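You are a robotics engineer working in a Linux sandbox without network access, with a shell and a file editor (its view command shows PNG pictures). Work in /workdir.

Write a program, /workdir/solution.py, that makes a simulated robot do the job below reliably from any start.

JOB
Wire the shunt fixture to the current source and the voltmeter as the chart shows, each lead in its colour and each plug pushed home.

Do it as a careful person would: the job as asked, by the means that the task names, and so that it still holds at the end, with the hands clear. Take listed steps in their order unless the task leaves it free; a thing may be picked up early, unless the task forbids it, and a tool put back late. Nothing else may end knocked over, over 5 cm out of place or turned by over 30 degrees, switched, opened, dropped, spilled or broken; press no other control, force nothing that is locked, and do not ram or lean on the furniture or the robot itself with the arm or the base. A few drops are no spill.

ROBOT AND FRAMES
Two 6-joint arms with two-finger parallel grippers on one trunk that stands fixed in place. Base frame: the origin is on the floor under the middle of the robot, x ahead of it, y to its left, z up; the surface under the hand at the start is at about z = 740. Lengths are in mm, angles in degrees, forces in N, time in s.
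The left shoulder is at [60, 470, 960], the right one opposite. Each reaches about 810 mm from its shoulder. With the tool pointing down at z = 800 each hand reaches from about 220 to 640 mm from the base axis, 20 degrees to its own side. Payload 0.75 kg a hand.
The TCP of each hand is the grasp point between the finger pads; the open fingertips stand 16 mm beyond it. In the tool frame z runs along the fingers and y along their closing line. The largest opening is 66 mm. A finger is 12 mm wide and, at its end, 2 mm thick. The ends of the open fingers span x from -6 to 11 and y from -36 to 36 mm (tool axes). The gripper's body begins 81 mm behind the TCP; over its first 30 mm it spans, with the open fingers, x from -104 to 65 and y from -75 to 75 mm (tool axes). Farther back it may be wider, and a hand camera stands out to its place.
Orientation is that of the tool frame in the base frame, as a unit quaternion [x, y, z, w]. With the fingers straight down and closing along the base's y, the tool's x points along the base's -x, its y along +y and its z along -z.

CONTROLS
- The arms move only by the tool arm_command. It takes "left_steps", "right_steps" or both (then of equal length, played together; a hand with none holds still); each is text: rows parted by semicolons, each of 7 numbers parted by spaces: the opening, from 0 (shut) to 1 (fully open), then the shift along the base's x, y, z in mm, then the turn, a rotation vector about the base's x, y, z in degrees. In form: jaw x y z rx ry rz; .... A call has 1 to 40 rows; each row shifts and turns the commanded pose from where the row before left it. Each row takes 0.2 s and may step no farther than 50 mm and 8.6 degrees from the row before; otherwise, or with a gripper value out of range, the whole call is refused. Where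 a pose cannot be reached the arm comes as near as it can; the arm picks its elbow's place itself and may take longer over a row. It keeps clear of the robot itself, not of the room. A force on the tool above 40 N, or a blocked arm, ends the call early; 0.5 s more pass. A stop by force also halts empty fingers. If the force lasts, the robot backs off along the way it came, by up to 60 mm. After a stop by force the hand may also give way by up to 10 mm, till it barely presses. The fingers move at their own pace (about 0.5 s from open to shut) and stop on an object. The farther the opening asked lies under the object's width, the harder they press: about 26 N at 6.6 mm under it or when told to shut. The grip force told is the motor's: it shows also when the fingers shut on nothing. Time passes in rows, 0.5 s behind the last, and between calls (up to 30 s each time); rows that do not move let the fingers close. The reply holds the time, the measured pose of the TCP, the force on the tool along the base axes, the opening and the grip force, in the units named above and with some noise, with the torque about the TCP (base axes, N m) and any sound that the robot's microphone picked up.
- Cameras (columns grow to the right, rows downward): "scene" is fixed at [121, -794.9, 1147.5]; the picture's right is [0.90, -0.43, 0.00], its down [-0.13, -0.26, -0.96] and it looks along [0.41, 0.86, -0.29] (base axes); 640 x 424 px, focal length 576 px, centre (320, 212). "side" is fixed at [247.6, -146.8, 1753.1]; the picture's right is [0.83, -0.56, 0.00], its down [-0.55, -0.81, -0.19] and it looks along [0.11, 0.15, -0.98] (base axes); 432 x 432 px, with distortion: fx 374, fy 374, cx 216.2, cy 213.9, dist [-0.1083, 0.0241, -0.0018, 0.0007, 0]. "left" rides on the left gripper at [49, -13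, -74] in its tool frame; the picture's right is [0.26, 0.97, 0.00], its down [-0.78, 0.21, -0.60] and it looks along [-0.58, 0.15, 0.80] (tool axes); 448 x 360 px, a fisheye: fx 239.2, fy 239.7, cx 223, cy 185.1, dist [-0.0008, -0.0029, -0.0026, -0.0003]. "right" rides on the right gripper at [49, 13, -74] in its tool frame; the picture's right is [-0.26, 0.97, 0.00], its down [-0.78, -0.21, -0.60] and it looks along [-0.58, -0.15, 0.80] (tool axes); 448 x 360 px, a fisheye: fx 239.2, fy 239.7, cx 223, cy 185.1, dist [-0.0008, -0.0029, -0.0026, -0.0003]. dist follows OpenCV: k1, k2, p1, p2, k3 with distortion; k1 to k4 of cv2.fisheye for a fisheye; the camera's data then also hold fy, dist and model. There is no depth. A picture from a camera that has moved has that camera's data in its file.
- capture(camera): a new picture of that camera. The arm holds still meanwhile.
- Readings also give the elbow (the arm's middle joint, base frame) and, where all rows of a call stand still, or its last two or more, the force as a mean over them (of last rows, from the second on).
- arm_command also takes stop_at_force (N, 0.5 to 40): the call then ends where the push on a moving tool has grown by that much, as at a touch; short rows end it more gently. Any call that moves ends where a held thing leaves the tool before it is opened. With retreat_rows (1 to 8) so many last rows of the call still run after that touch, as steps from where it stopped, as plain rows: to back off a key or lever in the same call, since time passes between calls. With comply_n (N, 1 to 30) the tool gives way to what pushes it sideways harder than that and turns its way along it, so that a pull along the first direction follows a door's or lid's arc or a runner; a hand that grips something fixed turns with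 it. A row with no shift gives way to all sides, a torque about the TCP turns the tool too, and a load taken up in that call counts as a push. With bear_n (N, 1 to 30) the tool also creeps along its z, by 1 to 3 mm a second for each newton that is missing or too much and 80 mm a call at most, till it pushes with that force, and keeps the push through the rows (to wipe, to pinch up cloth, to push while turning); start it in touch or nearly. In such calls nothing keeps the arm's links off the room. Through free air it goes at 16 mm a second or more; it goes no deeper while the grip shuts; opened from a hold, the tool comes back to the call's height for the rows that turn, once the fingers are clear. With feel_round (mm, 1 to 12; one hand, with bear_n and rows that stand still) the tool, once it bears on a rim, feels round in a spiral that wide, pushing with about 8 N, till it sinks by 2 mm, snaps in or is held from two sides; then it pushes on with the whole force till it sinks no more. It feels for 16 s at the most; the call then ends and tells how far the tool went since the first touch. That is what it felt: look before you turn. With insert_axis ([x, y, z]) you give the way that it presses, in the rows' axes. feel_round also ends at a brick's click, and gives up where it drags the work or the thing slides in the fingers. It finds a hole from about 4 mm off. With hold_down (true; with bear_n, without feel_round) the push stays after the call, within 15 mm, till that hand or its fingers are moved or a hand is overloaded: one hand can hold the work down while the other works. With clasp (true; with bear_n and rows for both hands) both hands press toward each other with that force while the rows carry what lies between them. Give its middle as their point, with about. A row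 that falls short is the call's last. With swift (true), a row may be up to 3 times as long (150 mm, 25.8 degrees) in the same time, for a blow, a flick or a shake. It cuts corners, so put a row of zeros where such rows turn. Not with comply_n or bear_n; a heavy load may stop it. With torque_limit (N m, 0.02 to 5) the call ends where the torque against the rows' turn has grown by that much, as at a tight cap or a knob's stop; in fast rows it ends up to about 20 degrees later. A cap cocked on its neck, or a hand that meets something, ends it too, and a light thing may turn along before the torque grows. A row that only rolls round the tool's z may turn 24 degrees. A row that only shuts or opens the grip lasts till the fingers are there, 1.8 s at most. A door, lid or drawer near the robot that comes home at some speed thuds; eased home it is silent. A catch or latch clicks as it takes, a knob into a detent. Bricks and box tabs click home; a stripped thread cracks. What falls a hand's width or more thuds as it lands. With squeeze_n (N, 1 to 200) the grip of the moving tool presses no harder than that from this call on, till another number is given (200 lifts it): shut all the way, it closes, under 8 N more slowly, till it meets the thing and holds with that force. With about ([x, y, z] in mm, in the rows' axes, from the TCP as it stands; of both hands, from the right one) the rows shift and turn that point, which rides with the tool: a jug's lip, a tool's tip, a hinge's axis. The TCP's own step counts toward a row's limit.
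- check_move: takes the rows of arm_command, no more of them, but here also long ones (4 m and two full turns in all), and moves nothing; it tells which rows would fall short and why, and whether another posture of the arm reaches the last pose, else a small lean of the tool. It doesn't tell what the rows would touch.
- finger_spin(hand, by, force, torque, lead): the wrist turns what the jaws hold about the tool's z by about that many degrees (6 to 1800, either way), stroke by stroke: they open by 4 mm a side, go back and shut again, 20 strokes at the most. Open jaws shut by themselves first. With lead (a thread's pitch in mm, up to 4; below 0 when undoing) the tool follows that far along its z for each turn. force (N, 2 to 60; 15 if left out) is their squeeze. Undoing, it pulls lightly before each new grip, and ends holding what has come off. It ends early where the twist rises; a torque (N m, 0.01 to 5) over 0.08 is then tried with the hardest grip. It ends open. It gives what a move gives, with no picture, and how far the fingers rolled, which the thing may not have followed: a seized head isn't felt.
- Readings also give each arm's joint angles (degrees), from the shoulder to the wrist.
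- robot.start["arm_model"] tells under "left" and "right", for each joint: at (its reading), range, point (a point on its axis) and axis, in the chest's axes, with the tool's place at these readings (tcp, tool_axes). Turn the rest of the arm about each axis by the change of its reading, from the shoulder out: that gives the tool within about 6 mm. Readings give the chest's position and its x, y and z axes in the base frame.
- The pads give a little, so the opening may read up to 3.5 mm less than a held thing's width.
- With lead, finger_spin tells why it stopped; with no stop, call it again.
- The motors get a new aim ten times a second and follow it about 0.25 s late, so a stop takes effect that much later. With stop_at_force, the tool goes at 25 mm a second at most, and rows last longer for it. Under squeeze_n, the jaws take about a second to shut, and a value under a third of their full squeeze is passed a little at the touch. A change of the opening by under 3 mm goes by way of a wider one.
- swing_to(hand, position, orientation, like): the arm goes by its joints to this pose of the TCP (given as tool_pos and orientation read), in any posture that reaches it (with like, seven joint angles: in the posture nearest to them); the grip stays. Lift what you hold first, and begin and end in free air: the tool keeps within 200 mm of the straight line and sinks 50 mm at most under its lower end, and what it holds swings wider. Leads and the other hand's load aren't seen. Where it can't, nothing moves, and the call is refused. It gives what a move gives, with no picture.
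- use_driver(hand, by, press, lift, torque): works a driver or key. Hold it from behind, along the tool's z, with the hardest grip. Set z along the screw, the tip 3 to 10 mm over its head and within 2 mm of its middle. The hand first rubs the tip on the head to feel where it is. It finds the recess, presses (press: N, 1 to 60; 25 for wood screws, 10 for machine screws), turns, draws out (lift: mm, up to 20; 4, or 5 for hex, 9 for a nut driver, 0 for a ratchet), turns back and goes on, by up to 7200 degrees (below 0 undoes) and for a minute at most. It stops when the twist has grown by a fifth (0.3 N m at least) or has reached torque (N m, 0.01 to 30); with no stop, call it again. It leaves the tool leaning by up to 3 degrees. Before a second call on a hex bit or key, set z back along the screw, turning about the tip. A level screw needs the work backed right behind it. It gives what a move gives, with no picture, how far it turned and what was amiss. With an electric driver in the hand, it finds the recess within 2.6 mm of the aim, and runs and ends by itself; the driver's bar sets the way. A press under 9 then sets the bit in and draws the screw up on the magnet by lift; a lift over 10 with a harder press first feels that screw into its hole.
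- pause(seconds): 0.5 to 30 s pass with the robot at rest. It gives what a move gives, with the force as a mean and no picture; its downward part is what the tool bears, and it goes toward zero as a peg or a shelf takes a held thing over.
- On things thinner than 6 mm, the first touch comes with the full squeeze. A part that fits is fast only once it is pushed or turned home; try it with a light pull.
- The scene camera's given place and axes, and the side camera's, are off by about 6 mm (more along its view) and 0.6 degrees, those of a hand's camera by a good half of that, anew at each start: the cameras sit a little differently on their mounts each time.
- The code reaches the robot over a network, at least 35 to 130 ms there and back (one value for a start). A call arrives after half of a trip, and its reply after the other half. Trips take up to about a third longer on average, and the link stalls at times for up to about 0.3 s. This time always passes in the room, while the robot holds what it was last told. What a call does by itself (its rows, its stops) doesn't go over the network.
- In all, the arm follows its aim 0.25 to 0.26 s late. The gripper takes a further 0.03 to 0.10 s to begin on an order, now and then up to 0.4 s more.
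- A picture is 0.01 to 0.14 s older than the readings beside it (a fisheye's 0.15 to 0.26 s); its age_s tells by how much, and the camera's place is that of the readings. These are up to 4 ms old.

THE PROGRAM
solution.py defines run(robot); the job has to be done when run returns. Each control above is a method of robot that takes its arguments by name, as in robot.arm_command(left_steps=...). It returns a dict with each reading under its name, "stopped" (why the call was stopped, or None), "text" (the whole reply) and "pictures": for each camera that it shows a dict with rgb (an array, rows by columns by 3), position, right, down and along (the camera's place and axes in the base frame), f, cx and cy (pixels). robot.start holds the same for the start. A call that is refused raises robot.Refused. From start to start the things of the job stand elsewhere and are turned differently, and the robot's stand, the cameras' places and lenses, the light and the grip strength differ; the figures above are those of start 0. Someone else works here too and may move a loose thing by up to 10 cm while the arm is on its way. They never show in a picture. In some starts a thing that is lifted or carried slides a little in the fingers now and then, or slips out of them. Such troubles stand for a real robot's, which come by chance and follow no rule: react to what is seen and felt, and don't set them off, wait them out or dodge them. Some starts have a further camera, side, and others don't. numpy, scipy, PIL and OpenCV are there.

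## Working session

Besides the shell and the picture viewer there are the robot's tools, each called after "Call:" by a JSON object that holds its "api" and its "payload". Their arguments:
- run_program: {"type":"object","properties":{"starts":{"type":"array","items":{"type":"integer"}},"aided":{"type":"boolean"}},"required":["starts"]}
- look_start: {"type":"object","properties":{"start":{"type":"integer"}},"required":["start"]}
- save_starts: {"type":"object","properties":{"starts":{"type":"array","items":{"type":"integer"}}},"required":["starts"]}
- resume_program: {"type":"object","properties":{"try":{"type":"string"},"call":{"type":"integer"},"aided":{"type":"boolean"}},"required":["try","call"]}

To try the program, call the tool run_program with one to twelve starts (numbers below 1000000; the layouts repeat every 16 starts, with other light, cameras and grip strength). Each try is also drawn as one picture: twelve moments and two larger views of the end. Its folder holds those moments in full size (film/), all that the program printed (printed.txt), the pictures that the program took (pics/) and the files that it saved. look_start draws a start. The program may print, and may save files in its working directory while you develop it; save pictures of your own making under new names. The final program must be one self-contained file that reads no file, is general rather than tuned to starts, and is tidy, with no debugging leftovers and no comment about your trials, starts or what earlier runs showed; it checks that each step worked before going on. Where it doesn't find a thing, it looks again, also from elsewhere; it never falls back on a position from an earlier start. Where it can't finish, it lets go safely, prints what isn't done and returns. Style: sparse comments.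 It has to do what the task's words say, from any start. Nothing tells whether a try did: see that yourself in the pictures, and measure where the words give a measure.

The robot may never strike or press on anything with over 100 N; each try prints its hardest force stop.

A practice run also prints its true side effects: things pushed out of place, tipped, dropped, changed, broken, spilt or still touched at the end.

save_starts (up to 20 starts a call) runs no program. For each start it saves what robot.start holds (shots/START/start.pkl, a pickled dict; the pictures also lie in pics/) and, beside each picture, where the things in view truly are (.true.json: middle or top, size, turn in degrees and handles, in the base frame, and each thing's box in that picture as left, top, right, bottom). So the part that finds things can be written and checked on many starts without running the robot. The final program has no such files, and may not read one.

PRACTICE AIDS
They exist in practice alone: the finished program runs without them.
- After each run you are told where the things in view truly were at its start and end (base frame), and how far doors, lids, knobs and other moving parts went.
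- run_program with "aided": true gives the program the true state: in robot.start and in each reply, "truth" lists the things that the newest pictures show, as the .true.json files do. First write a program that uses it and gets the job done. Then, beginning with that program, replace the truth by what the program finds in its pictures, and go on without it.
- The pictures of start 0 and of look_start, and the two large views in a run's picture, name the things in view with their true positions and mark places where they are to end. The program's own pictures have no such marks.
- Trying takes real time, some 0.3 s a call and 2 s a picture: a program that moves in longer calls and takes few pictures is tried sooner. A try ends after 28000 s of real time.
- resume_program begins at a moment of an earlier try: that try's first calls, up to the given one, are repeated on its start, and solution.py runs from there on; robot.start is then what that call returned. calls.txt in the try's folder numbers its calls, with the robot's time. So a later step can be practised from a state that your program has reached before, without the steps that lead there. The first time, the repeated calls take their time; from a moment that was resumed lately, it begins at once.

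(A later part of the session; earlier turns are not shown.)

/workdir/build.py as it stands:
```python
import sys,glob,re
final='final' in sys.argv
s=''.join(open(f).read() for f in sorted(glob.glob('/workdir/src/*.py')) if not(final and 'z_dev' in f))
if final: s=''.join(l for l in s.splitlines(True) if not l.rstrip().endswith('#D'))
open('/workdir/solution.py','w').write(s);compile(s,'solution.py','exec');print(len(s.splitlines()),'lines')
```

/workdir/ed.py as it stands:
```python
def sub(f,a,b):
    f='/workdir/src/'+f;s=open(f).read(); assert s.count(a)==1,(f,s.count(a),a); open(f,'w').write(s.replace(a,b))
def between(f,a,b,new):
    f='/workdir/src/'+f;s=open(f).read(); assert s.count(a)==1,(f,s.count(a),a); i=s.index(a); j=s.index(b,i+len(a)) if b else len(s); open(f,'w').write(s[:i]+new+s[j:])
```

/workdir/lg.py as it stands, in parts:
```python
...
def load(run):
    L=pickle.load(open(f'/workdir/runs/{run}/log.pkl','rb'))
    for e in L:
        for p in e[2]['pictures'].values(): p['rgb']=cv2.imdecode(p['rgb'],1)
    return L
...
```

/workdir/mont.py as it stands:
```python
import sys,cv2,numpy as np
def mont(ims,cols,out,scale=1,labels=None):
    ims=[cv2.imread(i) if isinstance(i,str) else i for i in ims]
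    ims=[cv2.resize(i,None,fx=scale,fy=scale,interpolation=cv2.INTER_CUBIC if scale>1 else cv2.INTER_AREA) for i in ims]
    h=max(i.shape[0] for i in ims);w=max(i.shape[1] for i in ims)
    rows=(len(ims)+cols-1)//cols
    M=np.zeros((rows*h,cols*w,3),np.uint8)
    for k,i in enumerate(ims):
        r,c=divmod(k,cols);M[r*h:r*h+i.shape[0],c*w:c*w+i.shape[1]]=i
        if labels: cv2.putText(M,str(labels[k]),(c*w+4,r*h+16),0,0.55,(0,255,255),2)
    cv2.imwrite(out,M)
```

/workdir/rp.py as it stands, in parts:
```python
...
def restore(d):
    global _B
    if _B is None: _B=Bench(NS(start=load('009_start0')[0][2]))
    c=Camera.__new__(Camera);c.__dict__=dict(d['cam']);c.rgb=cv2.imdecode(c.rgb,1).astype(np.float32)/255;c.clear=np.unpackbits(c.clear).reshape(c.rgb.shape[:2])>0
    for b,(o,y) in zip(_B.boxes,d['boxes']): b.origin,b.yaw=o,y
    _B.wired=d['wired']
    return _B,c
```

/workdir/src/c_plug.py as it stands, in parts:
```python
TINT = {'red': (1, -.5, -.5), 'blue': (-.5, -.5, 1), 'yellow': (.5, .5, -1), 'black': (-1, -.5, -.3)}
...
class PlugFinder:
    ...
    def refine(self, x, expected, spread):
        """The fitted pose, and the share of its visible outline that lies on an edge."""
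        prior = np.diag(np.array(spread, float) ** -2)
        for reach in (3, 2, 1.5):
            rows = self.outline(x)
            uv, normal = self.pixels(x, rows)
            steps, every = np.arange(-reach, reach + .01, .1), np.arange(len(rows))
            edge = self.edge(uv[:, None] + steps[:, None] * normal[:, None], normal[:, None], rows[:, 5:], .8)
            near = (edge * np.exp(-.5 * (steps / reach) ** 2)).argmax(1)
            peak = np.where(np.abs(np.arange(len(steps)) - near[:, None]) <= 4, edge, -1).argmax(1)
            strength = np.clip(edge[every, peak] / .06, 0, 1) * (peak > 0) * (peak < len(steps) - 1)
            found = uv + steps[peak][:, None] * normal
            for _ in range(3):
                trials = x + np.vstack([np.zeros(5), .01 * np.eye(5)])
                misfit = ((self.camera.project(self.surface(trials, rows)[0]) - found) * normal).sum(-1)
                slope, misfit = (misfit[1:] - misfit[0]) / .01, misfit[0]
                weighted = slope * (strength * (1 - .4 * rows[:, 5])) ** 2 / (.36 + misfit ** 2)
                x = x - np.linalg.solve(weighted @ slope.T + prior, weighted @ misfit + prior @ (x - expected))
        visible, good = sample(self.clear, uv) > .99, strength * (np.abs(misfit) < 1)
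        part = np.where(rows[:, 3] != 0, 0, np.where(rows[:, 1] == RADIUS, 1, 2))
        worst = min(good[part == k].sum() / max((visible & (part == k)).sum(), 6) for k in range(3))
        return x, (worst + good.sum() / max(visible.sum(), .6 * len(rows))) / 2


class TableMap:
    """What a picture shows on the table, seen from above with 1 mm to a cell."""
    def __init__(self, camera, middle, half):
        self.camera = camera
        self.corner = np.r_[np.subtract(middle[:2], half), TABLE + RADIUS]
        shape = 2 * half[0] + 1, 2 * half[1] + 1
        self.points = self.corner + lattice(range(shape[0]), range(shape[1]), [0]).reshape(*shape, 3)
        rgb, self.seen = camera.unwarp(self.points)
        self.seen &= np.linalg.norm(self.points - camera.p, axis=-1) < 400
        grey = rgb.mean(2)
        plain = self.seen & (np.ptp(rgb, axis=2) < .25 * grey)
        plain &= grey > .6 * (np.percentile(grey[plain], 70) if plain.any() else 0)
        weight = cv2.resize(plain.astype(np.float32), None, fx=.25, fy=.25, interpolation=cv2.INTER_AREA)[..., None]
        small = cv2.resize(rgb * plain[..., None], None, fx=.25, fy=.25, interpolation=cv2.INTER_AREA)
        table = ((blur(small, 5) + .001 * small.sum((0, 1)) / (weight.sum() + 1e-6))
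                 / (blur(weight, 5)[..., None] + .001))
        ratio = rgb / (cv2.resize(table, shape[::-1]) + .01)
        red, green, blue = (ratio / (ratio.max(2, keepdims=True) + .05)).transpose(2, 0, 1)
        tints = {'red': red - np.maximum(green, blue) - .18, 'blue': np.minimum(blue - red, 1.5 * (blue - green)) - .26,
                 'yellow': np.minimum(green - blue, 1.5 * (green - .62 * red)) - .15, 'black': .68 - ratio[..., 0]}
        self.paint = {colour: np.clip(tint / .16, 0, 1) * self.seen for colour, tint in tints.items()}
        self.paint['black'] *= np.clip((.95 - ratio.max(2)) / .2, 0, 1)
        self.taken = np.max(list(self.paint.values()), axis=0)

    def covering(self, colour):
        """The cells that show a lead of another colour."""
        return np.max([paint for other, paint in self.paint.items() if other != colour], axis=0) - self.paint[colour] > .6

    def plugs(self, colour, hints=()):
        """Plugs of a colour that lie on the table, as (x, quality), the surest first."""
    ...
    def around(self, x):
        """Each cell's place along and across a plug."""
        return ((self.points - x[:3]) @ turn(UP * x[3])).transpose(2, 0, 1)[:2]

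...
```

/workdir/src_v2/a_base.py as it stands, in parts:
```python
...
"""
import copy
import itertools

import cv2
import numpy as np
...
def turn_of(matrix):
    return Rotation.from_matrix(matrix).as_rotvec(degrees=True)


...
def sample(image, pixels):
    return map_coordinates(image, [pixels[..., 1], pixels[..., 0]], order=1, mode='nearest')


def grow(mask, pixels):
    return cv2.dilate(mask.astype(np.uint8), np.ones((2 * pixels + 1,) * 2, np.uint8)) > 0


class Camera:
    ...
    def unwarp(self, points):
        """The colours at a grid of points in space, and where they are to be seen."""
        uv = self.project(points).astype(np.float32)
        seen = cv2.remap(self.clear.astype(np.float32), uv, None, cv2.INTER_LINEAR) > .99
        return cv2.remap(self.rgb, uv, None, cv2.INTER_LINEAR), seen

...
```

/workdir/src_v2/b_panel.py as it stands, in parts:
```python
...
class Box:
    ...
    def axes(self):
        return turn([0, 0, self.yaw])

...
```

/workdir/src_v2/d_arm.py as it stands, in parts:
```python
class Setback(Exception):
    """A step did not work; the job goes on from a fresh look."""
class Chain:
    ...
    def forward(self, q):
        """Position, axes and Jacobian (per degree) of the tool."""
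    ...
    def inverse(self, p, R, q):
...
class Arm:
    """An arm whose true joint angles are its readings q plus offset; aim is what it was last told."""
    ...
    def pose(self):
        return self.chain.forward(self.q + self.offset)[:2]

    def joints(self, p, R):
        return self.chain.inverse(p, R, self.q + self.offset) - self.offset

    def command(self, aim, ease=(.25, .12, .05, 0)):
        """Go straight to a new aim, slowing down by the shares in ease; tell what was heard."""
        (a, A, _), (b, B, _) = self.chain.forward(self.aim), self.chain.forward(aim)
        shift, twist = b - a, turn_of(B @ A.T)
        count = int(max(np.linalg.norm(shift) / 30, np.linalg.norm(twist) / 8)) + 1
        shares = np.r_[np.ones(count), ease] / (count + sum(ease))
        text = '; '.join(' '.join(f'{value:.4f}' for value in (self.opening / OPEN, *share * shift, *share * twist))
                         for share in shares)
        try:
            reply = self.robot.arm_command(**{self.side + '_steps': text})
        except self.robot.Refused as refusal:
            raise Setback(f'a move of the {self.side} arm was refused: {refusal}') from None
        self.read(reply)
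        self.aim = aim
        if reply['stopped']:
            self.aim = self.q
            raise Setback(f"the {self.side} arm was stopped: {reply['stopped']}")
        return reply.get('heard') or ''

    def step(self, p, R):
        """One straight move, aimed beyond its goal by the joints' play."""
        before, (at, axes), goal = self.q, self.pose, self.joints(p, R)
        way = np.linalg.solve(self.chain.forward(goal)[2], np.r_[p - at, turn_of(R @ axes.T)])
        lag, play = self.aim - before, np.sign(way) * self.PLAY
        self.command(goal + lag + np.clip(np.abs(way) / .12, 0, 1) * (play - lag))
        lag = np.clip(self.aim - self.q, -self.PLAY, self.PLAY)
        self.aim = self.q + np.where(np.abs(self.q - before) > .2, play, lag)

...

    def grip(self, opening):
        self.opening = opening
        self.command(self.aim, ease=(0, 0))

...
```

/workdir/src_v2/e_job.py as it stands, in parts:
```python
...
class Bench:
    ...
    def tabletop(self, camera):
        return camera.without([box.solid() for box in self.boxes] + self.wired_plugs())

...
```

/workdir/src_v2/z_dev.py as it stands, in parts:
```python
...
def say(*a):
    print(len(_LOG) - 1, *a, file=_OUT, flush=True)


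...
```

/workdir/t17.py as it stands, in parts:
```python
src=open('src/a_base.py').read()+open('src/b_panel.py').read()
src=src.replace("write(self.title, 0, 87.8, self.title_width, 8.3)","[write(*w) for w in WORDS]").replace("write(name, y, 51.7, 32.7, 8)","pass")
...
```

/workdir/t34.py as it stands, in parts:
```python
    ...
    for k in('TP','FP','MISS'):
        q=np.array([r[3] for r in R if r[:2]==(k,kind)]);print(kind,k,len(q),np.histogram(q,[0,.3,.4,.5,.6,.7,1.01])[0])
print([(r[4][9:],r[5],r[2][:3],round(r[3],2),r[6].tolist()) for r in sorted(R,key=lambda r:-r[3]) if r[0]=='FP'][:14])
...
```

```bash
cd /workdir && python3 - <<'E'
from ed import *
sub('c_plug.py',"""        visible, good = sample(self.clear, uv) > .99, strength * (np.abs(misfit) < 1)
""","""        visible = sample(self.clear, found) > .99
        good = strength * (np.abs(misfit) < 1) * visible
""")
E
python3 build.py; cat lg.py; cat > t36.py <<'E'
from rp import *
DS=pickle.load(open('ds10.pkl','rb'))
import random
random.seed(int(sys.argv[1]))
D=random.sample([d for d in DS if d['kind']=='survey' and 2<=len(d['wired'])<7],4)
ims=[]
for d in D:
    B,c=restore(d);tm=TableMap(B.tabletop(c),(400,int(c.p[1])),(130,150))
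    rgb=c.unwarp(tm.points)[0]
    P=np.zeros_like(rgb)+.5*tm.seen[...,None]
    for col,v in (('black',(0,0,0)),('red',(1,0,0)),('blue',(0,0,1)),('yellow',(1,1,0))):
        a=tm.paint[col][...,None];P=P*(1-a)+a*np.array(v)
    ims+=[(rgb[::-1,::-1]*255).astype(np.uint8),(P[::-1,::-1]*255).astype(np.uint8)]
mont(ims,4,'v/a.png',1.3,[f"{d['run']} {d['i']}" for d in D for _ in (0,1)])
E
python3 t36.py 1
```

```text
1283 lines
import pickle,glob,sys,time
exec(''.join(open(f).read() for f in sorted(glob.glob('/workdir/src/[a-y]*.py'))))
from mont import mont
from types import SimpleNamespace as NS
np.set_printoptions(precision=2, suppress=True, linewidth=220, legacy='1.25')
def load(run):
    L=pickle.load(open(f'/workdir/runs/{run}/log.pkl','rb'))
    for e in L:
        for p in e[2]['pictures'].values(): p['rgb']=cv2.imdecode(p['rgb'],1)
    return L
def joints(L,s):
    a=Arm(NS(start=L[0][2]),s);p,R=a.pose;out=[];qa=a.q
    for i,(n,kw,o) in enumerate(L):
        if n=='arm_command' and s+'_steps' in kw:
            rows=np.array([r.split() for r in kw[s+'_steps'].split(';')],float)
            for r in rows: p=p+r[1:4];R=turn(r[4:])@R
            q0=a.q;a.read(o);qa0=qa;qa=a.chain.inverse(p,R,a.q);out.append((i,a.q,a.q-q0,qa-a.q,qa-qa0))
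    return out
def say(*a): pass
def truth(*a): return ''
def compare(*a): return ''
```

View /workdir/v/a.png

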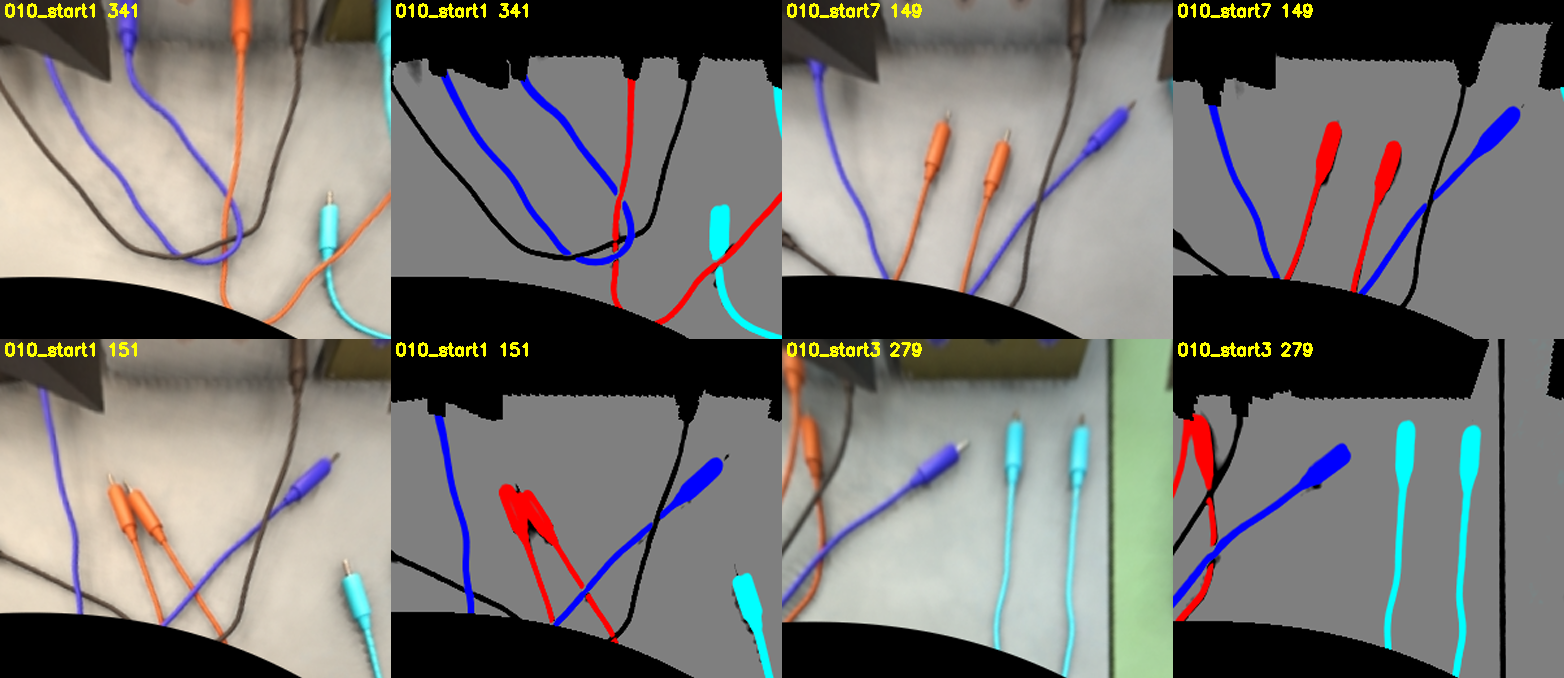

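```bash
cd /workdir && python3 - <<'E'
from ed import *
between('c_plug.py',"    def covering(self, colour):","    def plugs(","""    def covering(self, colour):
        \"\"\"The cells that show a lead of another colour.\"\"\"
        others = np.max([paint for other, paint in self.paint.items() if other != colour], axis=0) - self.paint[colour]
        return grow(~grow(others < .6, 1), 1)

""")
E
python3 build.py; sed -i 's/\[0,.3,.4,.5,.6,.7,1.01\]/[0,.35,.4,.5,.6,.7,.8,1.5]/' t34.py; timeout 570 python3 t34.py ds10.pkl
```

```text
1284 lines
290 380.78203654289246
survey TP 512 [  0  13  23  42  47  86 301]
survey FP 141 [ 0 58 56 21  5  0  1]
survey MISS 13 [13  0  0  0  0  0  0]
hover TP 196 [  0   3   8   8  17  46 114]
hover FP 27 [ 0  6 17  4  0  0  0]
hover MISS 1 [1 0 0 0 0 0 0]
[('4', 133, 'yel', 0.8, [422.0, -330.0, -75.0]), ('7', 294, 'bla', 0.63, [343.0, -315.0, 169.0]), ('3', 388, 'blu', 0.62, [451.0, -29.0, 152.0]), ('5', 267, 'bla', 0.62, [343.0, -313.0, 166.0]), ('0', 265, 'blu', 0.6, [463.0, 25.0, 136.0]), ('3', 164, 'bla', 0.6, [345.0, -313.0, 171.0]), ('2', 172, 'bla', 0.6, [369.0, 166.0, 86.0]), ('7', 47, 'bla', 0.6, [401.0, -17.0, -18.0]), ('5', 273, 'bla', 0.59, [382.0, -65.0, -172.0]), ('7', 254, 'bla', 0.58, [396.0, -20.0, 168.0]), ('3', 164, 'bla', 0.56, [398.0, 60.0, -22.0]), ('3', 397, 'blu', 0.55, [458.0, -29.0, 151.0]), ('4', 169, 'bla', 0.55, [334.0, -10.0, 77.0]), ('7', 147, 'bla', 0.54, [405.0, 28.0, -22.0])]
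[('s', '1', 188, 'blu', [395.0, 40.0, 746.0, -57.0]), ('s', '4', 133, 'yel', [411.0, -328.0, 747.0, 47.0]), ('s', '5', 223, 'red', [376.0, -30.0, 746.0, -72.0]), ('s', '5', 227, 'red', [376.0, -30.0, 746.0, -72.0]), ('s', '5', 303, 'red', [375.0, -29.0, 746.0, -72.0]), ('h', '5', 324, 'red', [375.0, -29.0, 746.0, -72.0]), ('s', '6', 181, 'bla', [341.0, 146.0, 746.0, -93.0]), ('s', '6', 185, 'red', [377.0, -59.0, 746.0, -87.0]), ('s', '6', 226, 'red', [377.0, -59.0, 746.0, -87.0]), ('s', '6', 262, 'red', [377.0, -59.0, 746.0, -87.0]), ('s', '6', 320, 'red', [377.0, -59.0, 746.0, -87.0]), ('s', '6', 323, 'red', [375.0, -6.0, 746.0, -86.0]), ('s', '6', 390, 'red', [382.0, -48.0, 746.0, -130.0]), ('s', '6', 400, 'red', [417.0, 76.0, 746.0, -91.0])]
```

```bash
cd /workdir && cat > t37.py <<'E'
from rp import *
DS=[d for d in pickle.load(open('ds10.pkl','rb')) if d['kind'] in('survey','hover')][::4]
R={}
for d in DS:
    B,c=restore(d);tm=TableMap(B.tabletop(c),(400,int(c.p[1])),(110,130))
    for t in d['T']:
        if t['centre'][2]>750: continue
        x=np.r_[t['centre'],t['yaw']+90,0];s,r=tm.around(x);body=(abs(s)<8)&(abs(r)<3.5)
        if body.sum()<90 or not tm.seen[body].all(): continue
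        R.setdefault(t['name'].split()[0],[]).append([tm.paint[k][body].mean() for k in TINT])
print(list(TINT))
for k,v in R.items():
    v=np.array(v);print(k,len(v));print(np.percentile(v,[2,10,50,90,98],axis=0))
E
python3 t37.py
```

```text
['red', 'blue', 'yellow', 'black']
red 66
[[0.38 0.   0.   0.  ]
 [0.67 0.   0.   0.  ]
 [1.   0.   0.   0.  ]
 [1.   0.   0.   0.05]
 [1.   0.09 0.26 0.37]]
yellow 52
[[0.   0.   0.53 0.  ]
 [0.   0.   0.76 0.  ]
 [0.   0.   1.   0.  ]
 [0.   0.   1.   0.  ]
 [0.   0.   1.   0.27]]
blue 56
[[0.   0.13 0.   0.  ]
 [0.   0.58 0.   0.  ]
 [0.   0.99 0.   0.01]
 [0.   1.   0.   0.28]
 [0.   1.   0.   0.47]]
black 30
[[0.   0.   0.   0.46]
 [0.   0.   0.   0.57]
 [0.   0.   0.   0.98]
 [0.   0.   0.   1.  ]
 [0.   0.   0.   1.  ]]
```

```bash
cd /workdir && python3 - <<'E'
from ed import *
sub('c_plug.py',"""        self.paint['black'] *= np.clip((.95 - ratio.max(2)) / .2, 0, 1)
""","""        coloured = self.paint['red'] + self.paint['blue'] + self.paint['yellow']
        self.paint['black'] *= np.clip((.95 - ratio.max(2)) / .2, 0, 1) * np.clip(1 - 1.5 * coloured, 0, 1)
""")
E
python3 build.py; timeout 570 python3 t34.py ds10.pkl; cat t32.py
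```

```text
1285 lines
290 423.8195459842682
survey TP 514 [  0  13  21  38  52  78 312]
survey FP 75 [ 0 37 30  5  2  0  1]
survey MISS 12 [12  0  0  0  0  0  0]
hover TP 195 [  0   4   6  10  13  45 117]
hover FP 7 [0 2 3 2 0 0 0]
hover MISS 1 [1 0 0 0 0 0 0]
[('4', 133, 'yel', 0.83, [421.0, -330.0, -76.0]), ('3', 388, 'blu', 0.62, [451.0, -29.0, 152.0]), ('0', 265, 'blu', 0.6, [463.0, 25.0, 136.0]), ('3', 397, 'blu', 0.55, [458.0, -29.0, 151.0]), ('4', 139, 'red', 0.54, [309.0, 319.0, 170.0]), ('2', 274, 'bla', 0.52, [350.0, -314.0, 169.0]), ('7', 332, 'bla', 0.51, [344.0, -313.0, 172.0]), ('5', 47, 'bla', 0.51, [417.0, 118.0, 1.0]), ('4', 169, 'blu', 0.51, [406.0, 347.0, 166.0]), ('0', 63, 'bla', 0.51, [429.0, 165.0, 180.0]), ('0', 63, 'bla', 0.49, [421.0, 120.0, -176.0]), ('4', 226, 'blu', 0.49, [407.0, 348.0, 171.0]), ('7', 294, 'bla', 0.48, [343.0, -315.0, 169.0]), ('4', 254, 'blu', 0.48, [407.0, 349.0, 166.0])]
[('s', '1', 222, 'blu', [395.0, 40.0, 746.0, -57.0]), ('s', '4', 133, 'yel', [411.0, -328.0, 747.0, 47.0]), ('s', '5', 223, 'red', [376.0, -30.0, 746.0, -72.0]), ('s', '5', 227, 'red', [376.0, -30.0, 746.0, -72.0]), ('s', '5', 303, 'red', [375.0, -29.0, 746.0, -72.0]), ('h', '5', 324, 'red', [375.0, -29.0, 746.0, -72.0]), ('s', '6', 181, 'bla', [341.0, 146.0, 746.0, -93.0]), ('s', '6', 185, 'red', [377.0, -59.0, 746.0, -87.0]), ('s', '6', 226, 'red', [377.0, -59.0, 746.0, -87.0]), ('s', '6', 262, 'red', [377.0, -59.0, 746.0, -87.0]), ('s', '6', 320, 'red', [377.0, -59.0, 746.0, -87.0]), ('s', '6', 323, 'red', [375.0, -6.0, 746.0, -86.0]), ('s', '6', 390, 'red', [382.0, -48.0, 746.0, -130.0])]
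from rp import *
def lead_path(a, b, length):
    t = np.linspace(0, 1, 60)[:, None]
    da, db = -heading(a[3]), -heading(b[3])
    pa, pb = a[:3] + NECK * da, b[:3] + NECK * db
    for h in np.arange(40, 300, 5):
        P = (1-t)**3*pa + 3*t*(1-t)**2*(pa+h*da) + 3*t*t*(1-t)*(pb+h*db) + t**3*pb
        if np.linalg.norm(np.diff(P, axis=0), axis=1).sum() > length: break
    return P
ims=[]
for run,i in (('010_start3',201),('010_start7',153),('010_start0',200),('010_start7',300),('010_start3',353),('010_start0',345)):
    L,B,out=setup(run);B.wired=wired_at(out,i)
    caps=[k for k in range(i+1) if L[k][0]=='capture'][-3:]
    c=cam(L,B,caps[1])
    loose=re.findall(r'(red|blu|yel|bla)\((-?\d+),(-?\d+),(-?\d+) q',[l for l in out.splitlines() if l.startswith(f'{i} loose')][0])
    im=(c.rgb*255).astype(np.uint8)[...,::-1].copy();im=cv2.resize(im,None,fx=1.4,fy=1.4)
    for col,names in CHART.items():
        ends=[np.r_[B.home(n),B.box_of[n].yaw] for n in names if n in B.wired]
        if not ends: continue
        ends+=[np.array([x,y,746,w],float) for cc,x,y,w in loose if cc==col[:3]]
        if len(ends)!=2: continue
        P=lead_path(*ends,345);P[:,2]=742+np.clip((P[:,0]-350)/3.3,0,34)*(1 if len([n for n in names if n in B.wired])==2 else np.linspace(1.3,0,60).clip(0,1))
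        for u in c.project(P)*1.4: cv2.circle(im,tuple(int(v) for v in u),2,{'red':(128,0,255),'blue':(255,255,0),'yellow':(0,140,255),'black':(0,160,0)}[col],-1)
    ims.append(im[::-1,::-1][200:].copy())
mont(ims,2,'v/b.png',1,list(range(6)))
```

```bash
cd /workdir && ls runs/010_start1 runs/010_start1/film; for s in 0 1 2 3 4 5 6 7; do grep -m1 ' loose ' runs/010_start$s/out.txt | cut -c1-330; grep -o 'calibrated.*' runs/010_start$s/out.txt | sed 's/.*\] \[(array/[(array/' | cut -c1-220; grep '=====' runs/010_start$s/out.txt | awk '{printf "%s(%s%s) ", $3, substr($(NF-1),1,1), substr($NF,1,1)}'; echo; done
```

```text
runs/010_start1:
calls.txt
film
film.png
log.pkl
out.txt
pics
printed.txt
solution.py

runs/010_start1/film:
00_0s.png
01_31s.png
02_62s.png
03_121s.png
04_156s.png
05_198s.png
06_255s.png
07_323s.png
08_405s.png
09_562s.png
10_701s.png
11_839s.png
45 loose red(417,-82,-37 q0.97) red(421,-56,-15 q0.93) red-extra(319,-335,71 q0.46 FALSE) blu(442,-10,2 q0.97) blu(443,37,2 q0.94) yel(404,-230,-4 q1.00) yel(407,-182,-4 q0.98) bla(435,121,-3 q0.84) bla(438,168,-2 q0.77) bla-extra(339,-312,172 q0.50 FALSE)
[(array([492.46, 153.  , 740.  ]), 4.056540699397949), (array([493.56,  -6.58, 740.  ]), 0.3854184894045081), (array([ 494.79, -167.71,  740.  ]), 0.930601355035839)]
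PLUS(rl) D(lr) COM(rr) MINUS(ll) A(rr) VOLTS(rr) B(rr) C(ll) 
44 loose red(432,-54,-17 q1.00) red(419,-98,-14 q0.94) red-extra(321,-342,72 q0.45 FALSE) blu(401,52,19 q0.95) blu(397,35,29 q0.95) yel(332,-127,18 q0.94) yel(347,-174,15 q0.89) bla(382,189,31 q0.86) bla(407,148,31 q0.86) bla-extra(444,-332,-9 q0.52 FALSE) bla-extra(331,-319,-178 q0.52 FALSE)
[(array([497.13, 140.37, 740.  ]), 7.378321606459176), (array([499.96, -15.56, 740.  ]), -0.5991425869964166), (array([ 499.03, -170.29,  740.  ]), -0.652914923692341)]
PLUS(rl) D(lr) A(rr) MINUS(ll) COM(rr) C(rr) B(rr) VOLTS(rr) COM(rr) B(rr) 
45 loose red(404,-55,-9 q1.00) red(399,-103,-7 q0.94) blu(421,73,7 q1.00) blu(403,45,-20 q0.93) yel(371,-215,-21 q0.97) yel(387,-169,-21 q0.97) bla(428,167,21 q0.92) bla(419,212,23 q0.86) bla-extra(399,42,-17 q0.59 FALSE) bla-extra(438,-323,-7 q0.45 FALSE) bla-extra(405,66,-170 q0.43 FALSE)
[(array([496.49, 148.46, 740.  ]), 0.2718357911347709), (array([497.73,  -6.91, 740.  ]), 0.8438384094071462), (array([ 490.48, -161.65,  740.  ]), -2.0862247527914732)]
D(lr) COM(rr) PLUS(ll) A(rr) B(rr) C(ll) MINUS(ll) VOLTS(rr) A(rr) 
46 loose red(403,-31,7 q0.92) red(412,-79,10 q0.89) blu(388,19,-22 q0.96) blu(405,64,-21 q0.96) yel(446,-182,-6 q0.92) yel(442,-230,-5 q0.89) bla(400,184,-11 q0.81) bla(387,138,-14 q0.80) bla-extra(346,-313,170 q0.56 FALSE) bla-extra(383,14,-27 q0.51 FALSE) bla-extra(446,-324,-9 q0.43 FALSE) bla-extra(403,61,-21 q0.43 FALSE)
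[(array([495.56, 155.31, 740.  ]), -0.11252874636486591), (array([499.08,  -6.83, 740.  ]), 0.40837648194721804), (array([ 499.54, -161.88,  740.  ]), 0.15370118296001564)]
B(rr) D(lr) PLUS(ll) MINUS(ll) A(rr) C(ll) A(rr) VOLTS(rr) B(rr) 
62 loose red(456,-91,-26 q0.92) red(438,-133,-25 q0.91) blu(378,4,26 q0.91) blu(405,-41,24 q0.90) blu-extra(408,347,170 q0.42 FALSE) yel(412,-215,-17 q0.97) yel(398,-261,-17 q0.94) bla(437,76,1 q0.89) bla(437,124,1 q0.84)
[(array([494.32,  93.64, 740.  ]), 1.6362583473403862), (array([506.94, -61.7 , 740.  ]), -0.22570431133658847), (array([ 506.48, -216.44,  740.  ]), -0.35499455998053353)]
B(rr) COM(rr) PLUS(rr) D(lr) MINUS(ll) A(rr) VOLTS(rr) C(rr) PLUS(ll) 
45 loose red(388,-73,17 q0.96) red(373,-24,20 q0.94) blu(435,74,14 q0.91) blu(446,26,13 q0.84) yel(390,-129,5 q0.99) yel(394,-178,5 q0.95) bla(429,125,7 q0.95) bla(423,173,7 q0.93) bla-extra(444,-323,-6 q0.45 FALSE)
[(array([489.39, 149.71, 740.  ]), 2.7030702640288955), (array([495.39,  -6.1 , 740.  ]), 0.7551822868788498), (array([ 498.07, -160.8 ,  740.  ]), 0.7814985825504942)]
COM(lr) D(lr) C(ll) B(rr) VOLTS(rr) MINUS(ll) PLUS(ll) A(rr) PLUS(ll) PLUS(ll) PLUS(ll) 
45 loose red(373,-57,5 q0.94) red(370,-8,5 q0.93) blu(422,44,-0 q0.94) blu(423,93,1 q0.91) yel(381,-217,-27 q0.99) yel(402,-174,-27 q0.98) bla(334,148,-1 q0.78) bla(332,99,-1 q0.76) bla-extra(330,-313,-175 q0.47 FALSE) bla-extra(435,-324,-7 q0.42 FALSE)
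[(array([492.04, 147.47, 740.  ]), 0.22603739534057557), (array([493.54,  -7.83, 740.  ]), 0.4978655394649375), (array([ 494.56, -162.78,  740.  ]), 0.3416067963291173)]
COM(lr) C(ll) B(rr) D(rr) VOLTS(rr) PLUS(ll) MINUS(ll) A(rr) PLUS(ll) A(ll) A(ll) A(ll) 
43 loose red(441,-116,6 q0.97) red(432,-68,11 q0.93) red-extra(321,-336,70 q0.49 FALSE) blu(417,30,-19 q0.94) blu(403,-15,-19 q0.93) yel(478,-203,15 q0.92) yel(465,-156,15 q0.83) bla(385,155,12 q0.86) bla(375,202,13 q0.85) bla-extra(345,-315,171 q0.60 FALSE)
[(array([481.53, 146.96, 740.  ]), 2.985928078621378), (array([497.78,  -9.04, 740.  ]), 0.07645117956013679), (array([ 529.65, -169.89,  740.  ]), 0.5802659142615817)]
PLUS(rl) D(lr) A(rr) B(rr) VOLTS(rr) COM(rr) C(rr) MINUS(ll) A(rr) 
```

View /workdir/start0/pics/000_side.png

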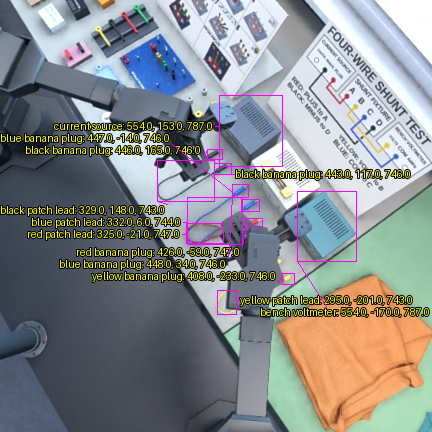

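```bash
cd /workdir && ls shots | head -30 | tr '\n' ' '; ls shots/1 shots/1/pics; python3 - <<'E'
import json,glob,cv2,numpy as np
from mont import mont
ims=[];lab=[]
for s in range(16):
    f=f'shots/{s}/pics/000_scene.png'
    import os
    if not os.path.exists(f): print('no',s);continue
    T=json.load(open(f.replace('.png','.true.json')))
    if s==0: print(str(T)[:600])
E
```

```text
0 1 10 11 12 13 14 15 2 3 4 5 6 7 8 9 shots/1:
pics
start.pkl

shots/1/pics:
000_left.json
000_left.png
000_left.true.json
000_right.json
000_right.png
000_right.true.json
000_scene.json
000_scene.png
000_scene.true.json
000_side.json
000_side.png
000_side.true.json
{'time_s': 0.0, 'things': [{'name': 'red patch lead', 'centre': [325.0, -21.0, 747.0], 'corners': [[269.0, 26.0, 750.0], [254.0, -1.0, 746.0], [402.0, -72.0, 746.0], [400.0, -52.0, 746.0]], 'top_z': 750.0, 'box': [170, 306, 279, 328]}, {'name': 'red banana plug', 'centre': [426.0, -59.0, 747.0], 'size': [12.0, 12.0, 56.0], 'yaw': 75.0, 'tilt': 93, 'foot_top_z': [738.0, 755.0], 'box': [274, 309, 309, 319]}, {'name': 'red banana plug', 'centre': [423.0, -87.0, 746.0], 'size': [12.0, 12.0, 56.0], 'yaw': 54.0, 'tilt': 90, 'foot_top_z': [739.0, 753.0], 'box': [279, 318, 316, 328]}, {'name': 'black 
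```

```bash
cd /workdir && python3 - <<'E'
import json,glob,cv2,numpy as np,pickle,os
from mont import mont
ims=[];lab=[]
for s in range(16):
    st=pickle.load(open(f'shots/{s}/start.pkl','rb'))
    if 'side' not in st['pictures']: continue
    p=st['pictures']['side'];R=np.array([p[k] for k in('right','down','along')]).T
    X,Y=np.meshgrid(np.arange(830,590,-1.),np.arange(120,-400,-1.),indexing='ij')
    v=(np.stack([X,Y,0*X+745],-1)-p['position'])@R
    uv=cv2.projectPoints(v.reshape(-1,3),np.zeros(3),np.zeros(3),np.array([[p['f'],0,p['cx']],[0,p.get('fy',p['f']),p['cy']],[0,0,1.]]),np.array(p.get('dist',[0,0,0,0,0]),float))[0].reshape(*X.shape,2).astype(np.float32)
    ims.append(cv2.remap(np.asarray(p['rgb']),uv,None,cv2.INTER_CUBIC)[...,::-1].copy());lab.append(s)
print(lab);mont(ims,3,'v/a.png',1,lab)
E
```

```text
[0, 1, 2, 3, 4, 5, 6, 7, 8, 9, 10, 11, 12, 13, 14, 15]
```

View /workdir/v/a.png

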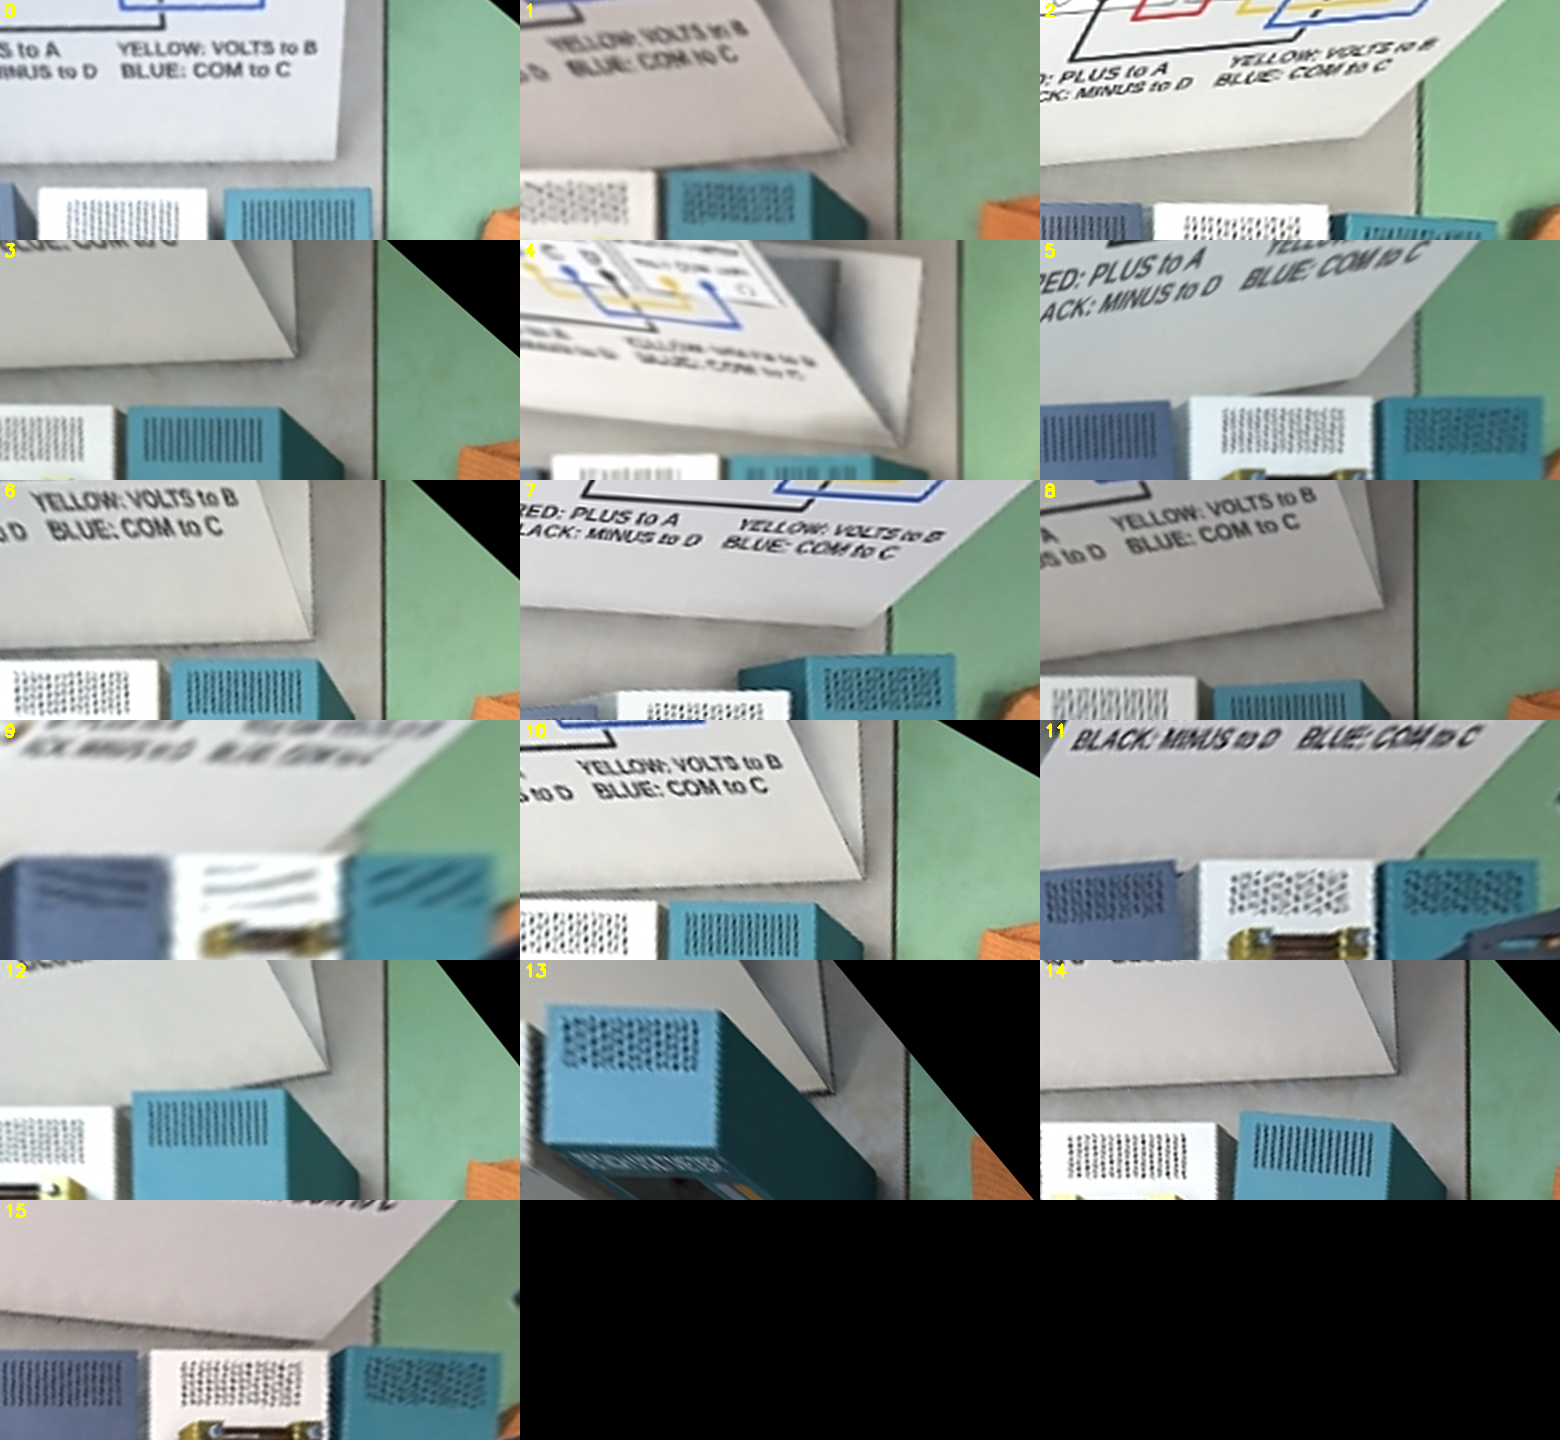

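```bash
cd /workdir && python3 - <<'E'
import re,glob,numpy as np,collections
np.set_printoptions(precision=1,suppress=True,linewidth=200)
C=collections.defaultdict(list);G=[];D=[]
for f in glob.glob('runs/010_start*/out.txt'):
    for l in open(f):
        m=re.match(r'\d+ check (\w+) \[ *(\S+).*?\] (\S+) T \[ *(\S+) +(\S+) +(\S+) *\]',l)
        if m and abs(float(m[5]))<4: C[m[1]].append((float(m[2]),float(m[4])))
        m=re.match(r'\d+ grip \[(.*?)\] (\S+)',l)
        if m: G.append([*map(float,m[1].split()),float(m[2])])
for k,v in C.items(): print(k,' '.join('%.1f/%.0f'%a for a in sorted(v)))
print(np.percentile(G,[1,10,50,90,99],axis=0))
E
```

```text
COM -1.0/-15 -0.8/-15 -0.1/-14 -0.1/-14 -0.0/-14 0.2/-14 0.2/-14 0.2/-15 0.2/-14 0.3/-15 0.3/-14 0.5/-14 0.6/-14 0.6/-14
D -1.7/-15 -1.4/-15 -1.1/-15 -0.8/-15 -0.6/-15 -0.6/-15 -0.6/-15 -0.3/-15 -0.1/-14 -0.0/-14 0.0/-14 0.1/-14 0.1/-14 0.2/-14 0.3/-14 0.5/-14
C -4.8/-18 -4.5/-18 -0.1/-14 -0.1/-15 -0.1/-14 -0.1/-14 -0.1/-14 -0.1/-13 -0.0/-14 0.1/-14 0.1/-14 0.2/-14 0.3/-14 0.3/-14 0.3/-14 0.4/-14
B -2.9/-17 -0.7/-15 -0.5/-15 -0.4/-14 -0.2/-15 -0.2/-15 -0.1/-15 0.0/-15 0.1/-14 0.1/-15 0.2/-14 0.2/-15 0.2/-14 0.6/-14 0.7/-15 0.9/-14
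VOLTS -0.7/-15 -0.6/-15 -0.2/-14 0.4/-14 0.5/-13 0.5/-14 0.5/-14 0.6/-14 0.6/-14 0.7/-14 0.7/-14 0.8/-14 0.9/-14 1.1/-14 1.2/-14
MINUS 0.2/-14 0.8/-15 1.0/-14 1.1/-15 1.1/-14 1.2/-14 1.2/-14 1.2/-15 1.2/-14 1.2/-14 1.3/-15 1.3/-14 1.4/-16 1.5/-14 1.6/-14
A -3.4/-18 -2.9/-18 -1.9/-16 -0.9/-15 -0.8/-16 -0.8/-15 -0.8/-15 -0.7/-16 -0.5/-15 -0.3/-15 -0.1/-15 0.2/-14 0.2/-14 0.3/-13 0.5/-14
PLUS -0.2/-15 0.2/-15 0.6/-14 0.7/-13 0.7/-14 0.8/-14 1.0/-13 1.4/-13 1.5/-14 1.7/-13 1.7/-13 1.7/-13 1.8/-14 1.8/-14
[[-2.7 -2.5 -2.8 10.5]
 [-1.  -1.5 -0.4 10.8]
 [ 0.5 -0.   0.5 11.1]
 [ 2.1  1.6  1.3 11.3]
 [ 3.3  4.   3.2 13.2]]
```

```bash
cd /workdir && python3 - <<'E'
from ed import *
sub('a_base.py',"import copy\nimport itertools\n","import copy\nimport functools\nimport itertools\n")
between('d_arm.py',"    def joints(self, p, R):","    def command(","""    def joints(self, p, R):
        q = self.chain.inverse(p, R, self.q + self.offset)
        if np.linalg.norm(self.chain.forward(q)[0] - p) > 1:
            raise Setback(f'a pose is beyond the reach of the {self.side} arm')
        return q - self.offset

""")
between('d_arm.py',"    def step(self, p, R):","    def grip(","""    def press(self, p, R):
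        \"\"\"One straight move, aimed beyond its goal by the joints' play, which is returned.\"\"\"
        (at, axes), goal = self.pose, self.joints(p, R)
        way = np.linalg.solve(self.chain.forward(goal)[2], np.r_[p - at, turn_of(R @ axes.T)])
        lag, play = self.aim - self.q, np.sign(way) * self.PLAY
        self.command(goal + lag + np.clip(np.abs(way) / .12, 0, 1) * (play - lag))
        return play

    def ease_off(self):
        self.command(self.q, ease=())

    def step(self, p, R):
        \"\"\"Like press, in free air: what the arm lags beyond the play is its sag, and stays made up for.\"\"\"
        before = self.q
        play = self.press(p, R)
        self.aim = self.q + np.where(np.abs(self.q - before) > .2, play, np.clip(self.aim - self.q, -self.PLAY, self.PLAY))
        return np.linalg.norm(self.pose[0] - p)

    def move(self, p, R):
        miss = self.step(p, R)
        if miss > 8:  #D
            say('MOVE miss', self.pose[0] - p)  #D
        if miss > 12:
            self.press(p, R)
            if np.linalg.norm(self.pose[0] - p) > miss / 2:
                self.ease_off()
                raise Setback(f'something holds the {self.side} arm back')

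""")
E
python3 - <<'E'
import sys;sys.path.insert(0,'/workdir')
from rp import *
# error statistics of first steps in the old log are not recorded; look at command lag instead
import numpy as np
L=pickle.load(open('/workdir/runs/010_start1/log.pkl','rb'))
print([k for k in L[60][2] if k!='pictures'])
print(L[60][2]['text'][:700])
E
```

```text
['stopped', 'text', 't', 'left_tool_pos', 'left_orientation', 'left_wrist_force', 'left_torque', 'left_finger_gap', 'left_grasp_force', 'left_joint angles', 'left_elbow', 'right_tool_pos', 'right_orientation', 'right_wrist_force', 'right_torque', 'right_finger_gap', 'right_grasp_force', 'right_joint angles', 'right_elbow', "right joints allow a turn about the tool's z of", 'chest position', 'chest axes', 'truth']
t: 139.3
left_tool_pos: [293.5, 288.7, 958.4]
left_orientation: [0.015, 1.0, 0.009, -0.008]
left_wrist_force: [1.3, -1.4, -0.4]
left_torque: [-0.01, -0.07, 0.03]
left_finger_gap: 66.0
left_grasp_force: 0.1
left_joint angles: [38.0, -7.5, 0.0, 118.4, -0.3, 70.5, 36.4]
left_elbow: [73.9, 457.5, 1265.4]
right_tool_pos: [435.4, 13.2, 779.9]
right_orientation: [-0.001, 0.99, 0.031, 0.138]
right_wrist_force: [10.7, 15.1, -5.0]
right_torque: [-0.13, 0.13, -0.05]
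right_finger_gap: 19.3
right_grasp_force: 0.1
right_joint angles: [55.7, 57.9, 0.0, 51.1, -12.8, 59.6, 60.9]
right_elbow: [222.0, -233.7, 1070.7]
right joints allow a turn about the tool's z of: [110.0, -230.0]
chest position: [0.1, 0.0, 96
```

```bash
cd /workdir && cat > t38.py <<'E'
from lg import *
M=[]
for s0 in (1,2,4,5):
  L=pickle.load(open(f'runs/010_start{s0}/log.pkl','rb'))
  for p in L[0][2]['pictures'].values(): p['rgb']=cv2.imdecode(p['rgb'],1)
  for s in('left','right'):
    a=Arm(NS(start=L[0][2]),s);prev=np.zeros(6);play=np.zeros(6)
    for i,q,dq,lag,da in joints(L,s):
        if L[i][2]['stopped']: break
        J=a.chain.forward(q)[2]
        play=np.where(abs(dq)>.2,np.sign(dq)*a.PLAY,play);sag=lag-play
        d=np.linalg.norm((J@dq)[:3])
        if d>25: M.append((np.linalg.norm((J@(sag-prev))[:3]),d,s0,i,*(J@(sag-prev))[:3],np.linalg.norm((J@(sag-prev))[3:])))
        prev=sag
M=np.array(M);print(len(M),np.percentile(M[:,0],[50,90,97,99]));print(M[np.argsort(-M[:,0])[:14]].round())
E
python3 t38.py
```

```text
583 [ 5.07 12.49 16.4  20.18]
[[ 36. 269.   5. 479.  26.  24.  -8.   7.]
 [ 31. 398.   2. 431.  -7.  -8. -29.   2.]
 [ 30. 402.   2. 397.  -8.  -7. -29.   2.]
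 [ 21.  40.   5. 495.  -6.  -1. -20.   1.]
 [ 21. 312.   2. 399.   4.  -4.  20.   1.]
 [ 21.  66.   2. 436.  -5.   1. -20.   2.]
 [ 20. 386.   1. 249.   5.   5.  19.   2.]
 [ 19.  50.   5. 494.   5.   2.  18.   2.]
 [ 19.  41.   4. 460.  -3.   5. -18.   2.]
 [ 19. 358.   1. 118.   5.   4.  18.   1.]
 [ 18.  47.   5. 398.  17.   2.   6.   2.]
 [ 17. 438.   5. 534.  -4.  -5. -16.   1.]
 [ 17.  35.   2. 104.  -0.  -3. -17.   2.]
 [ 17. 434.   5. 513.  -4.  -4. -16.   1.]]
```

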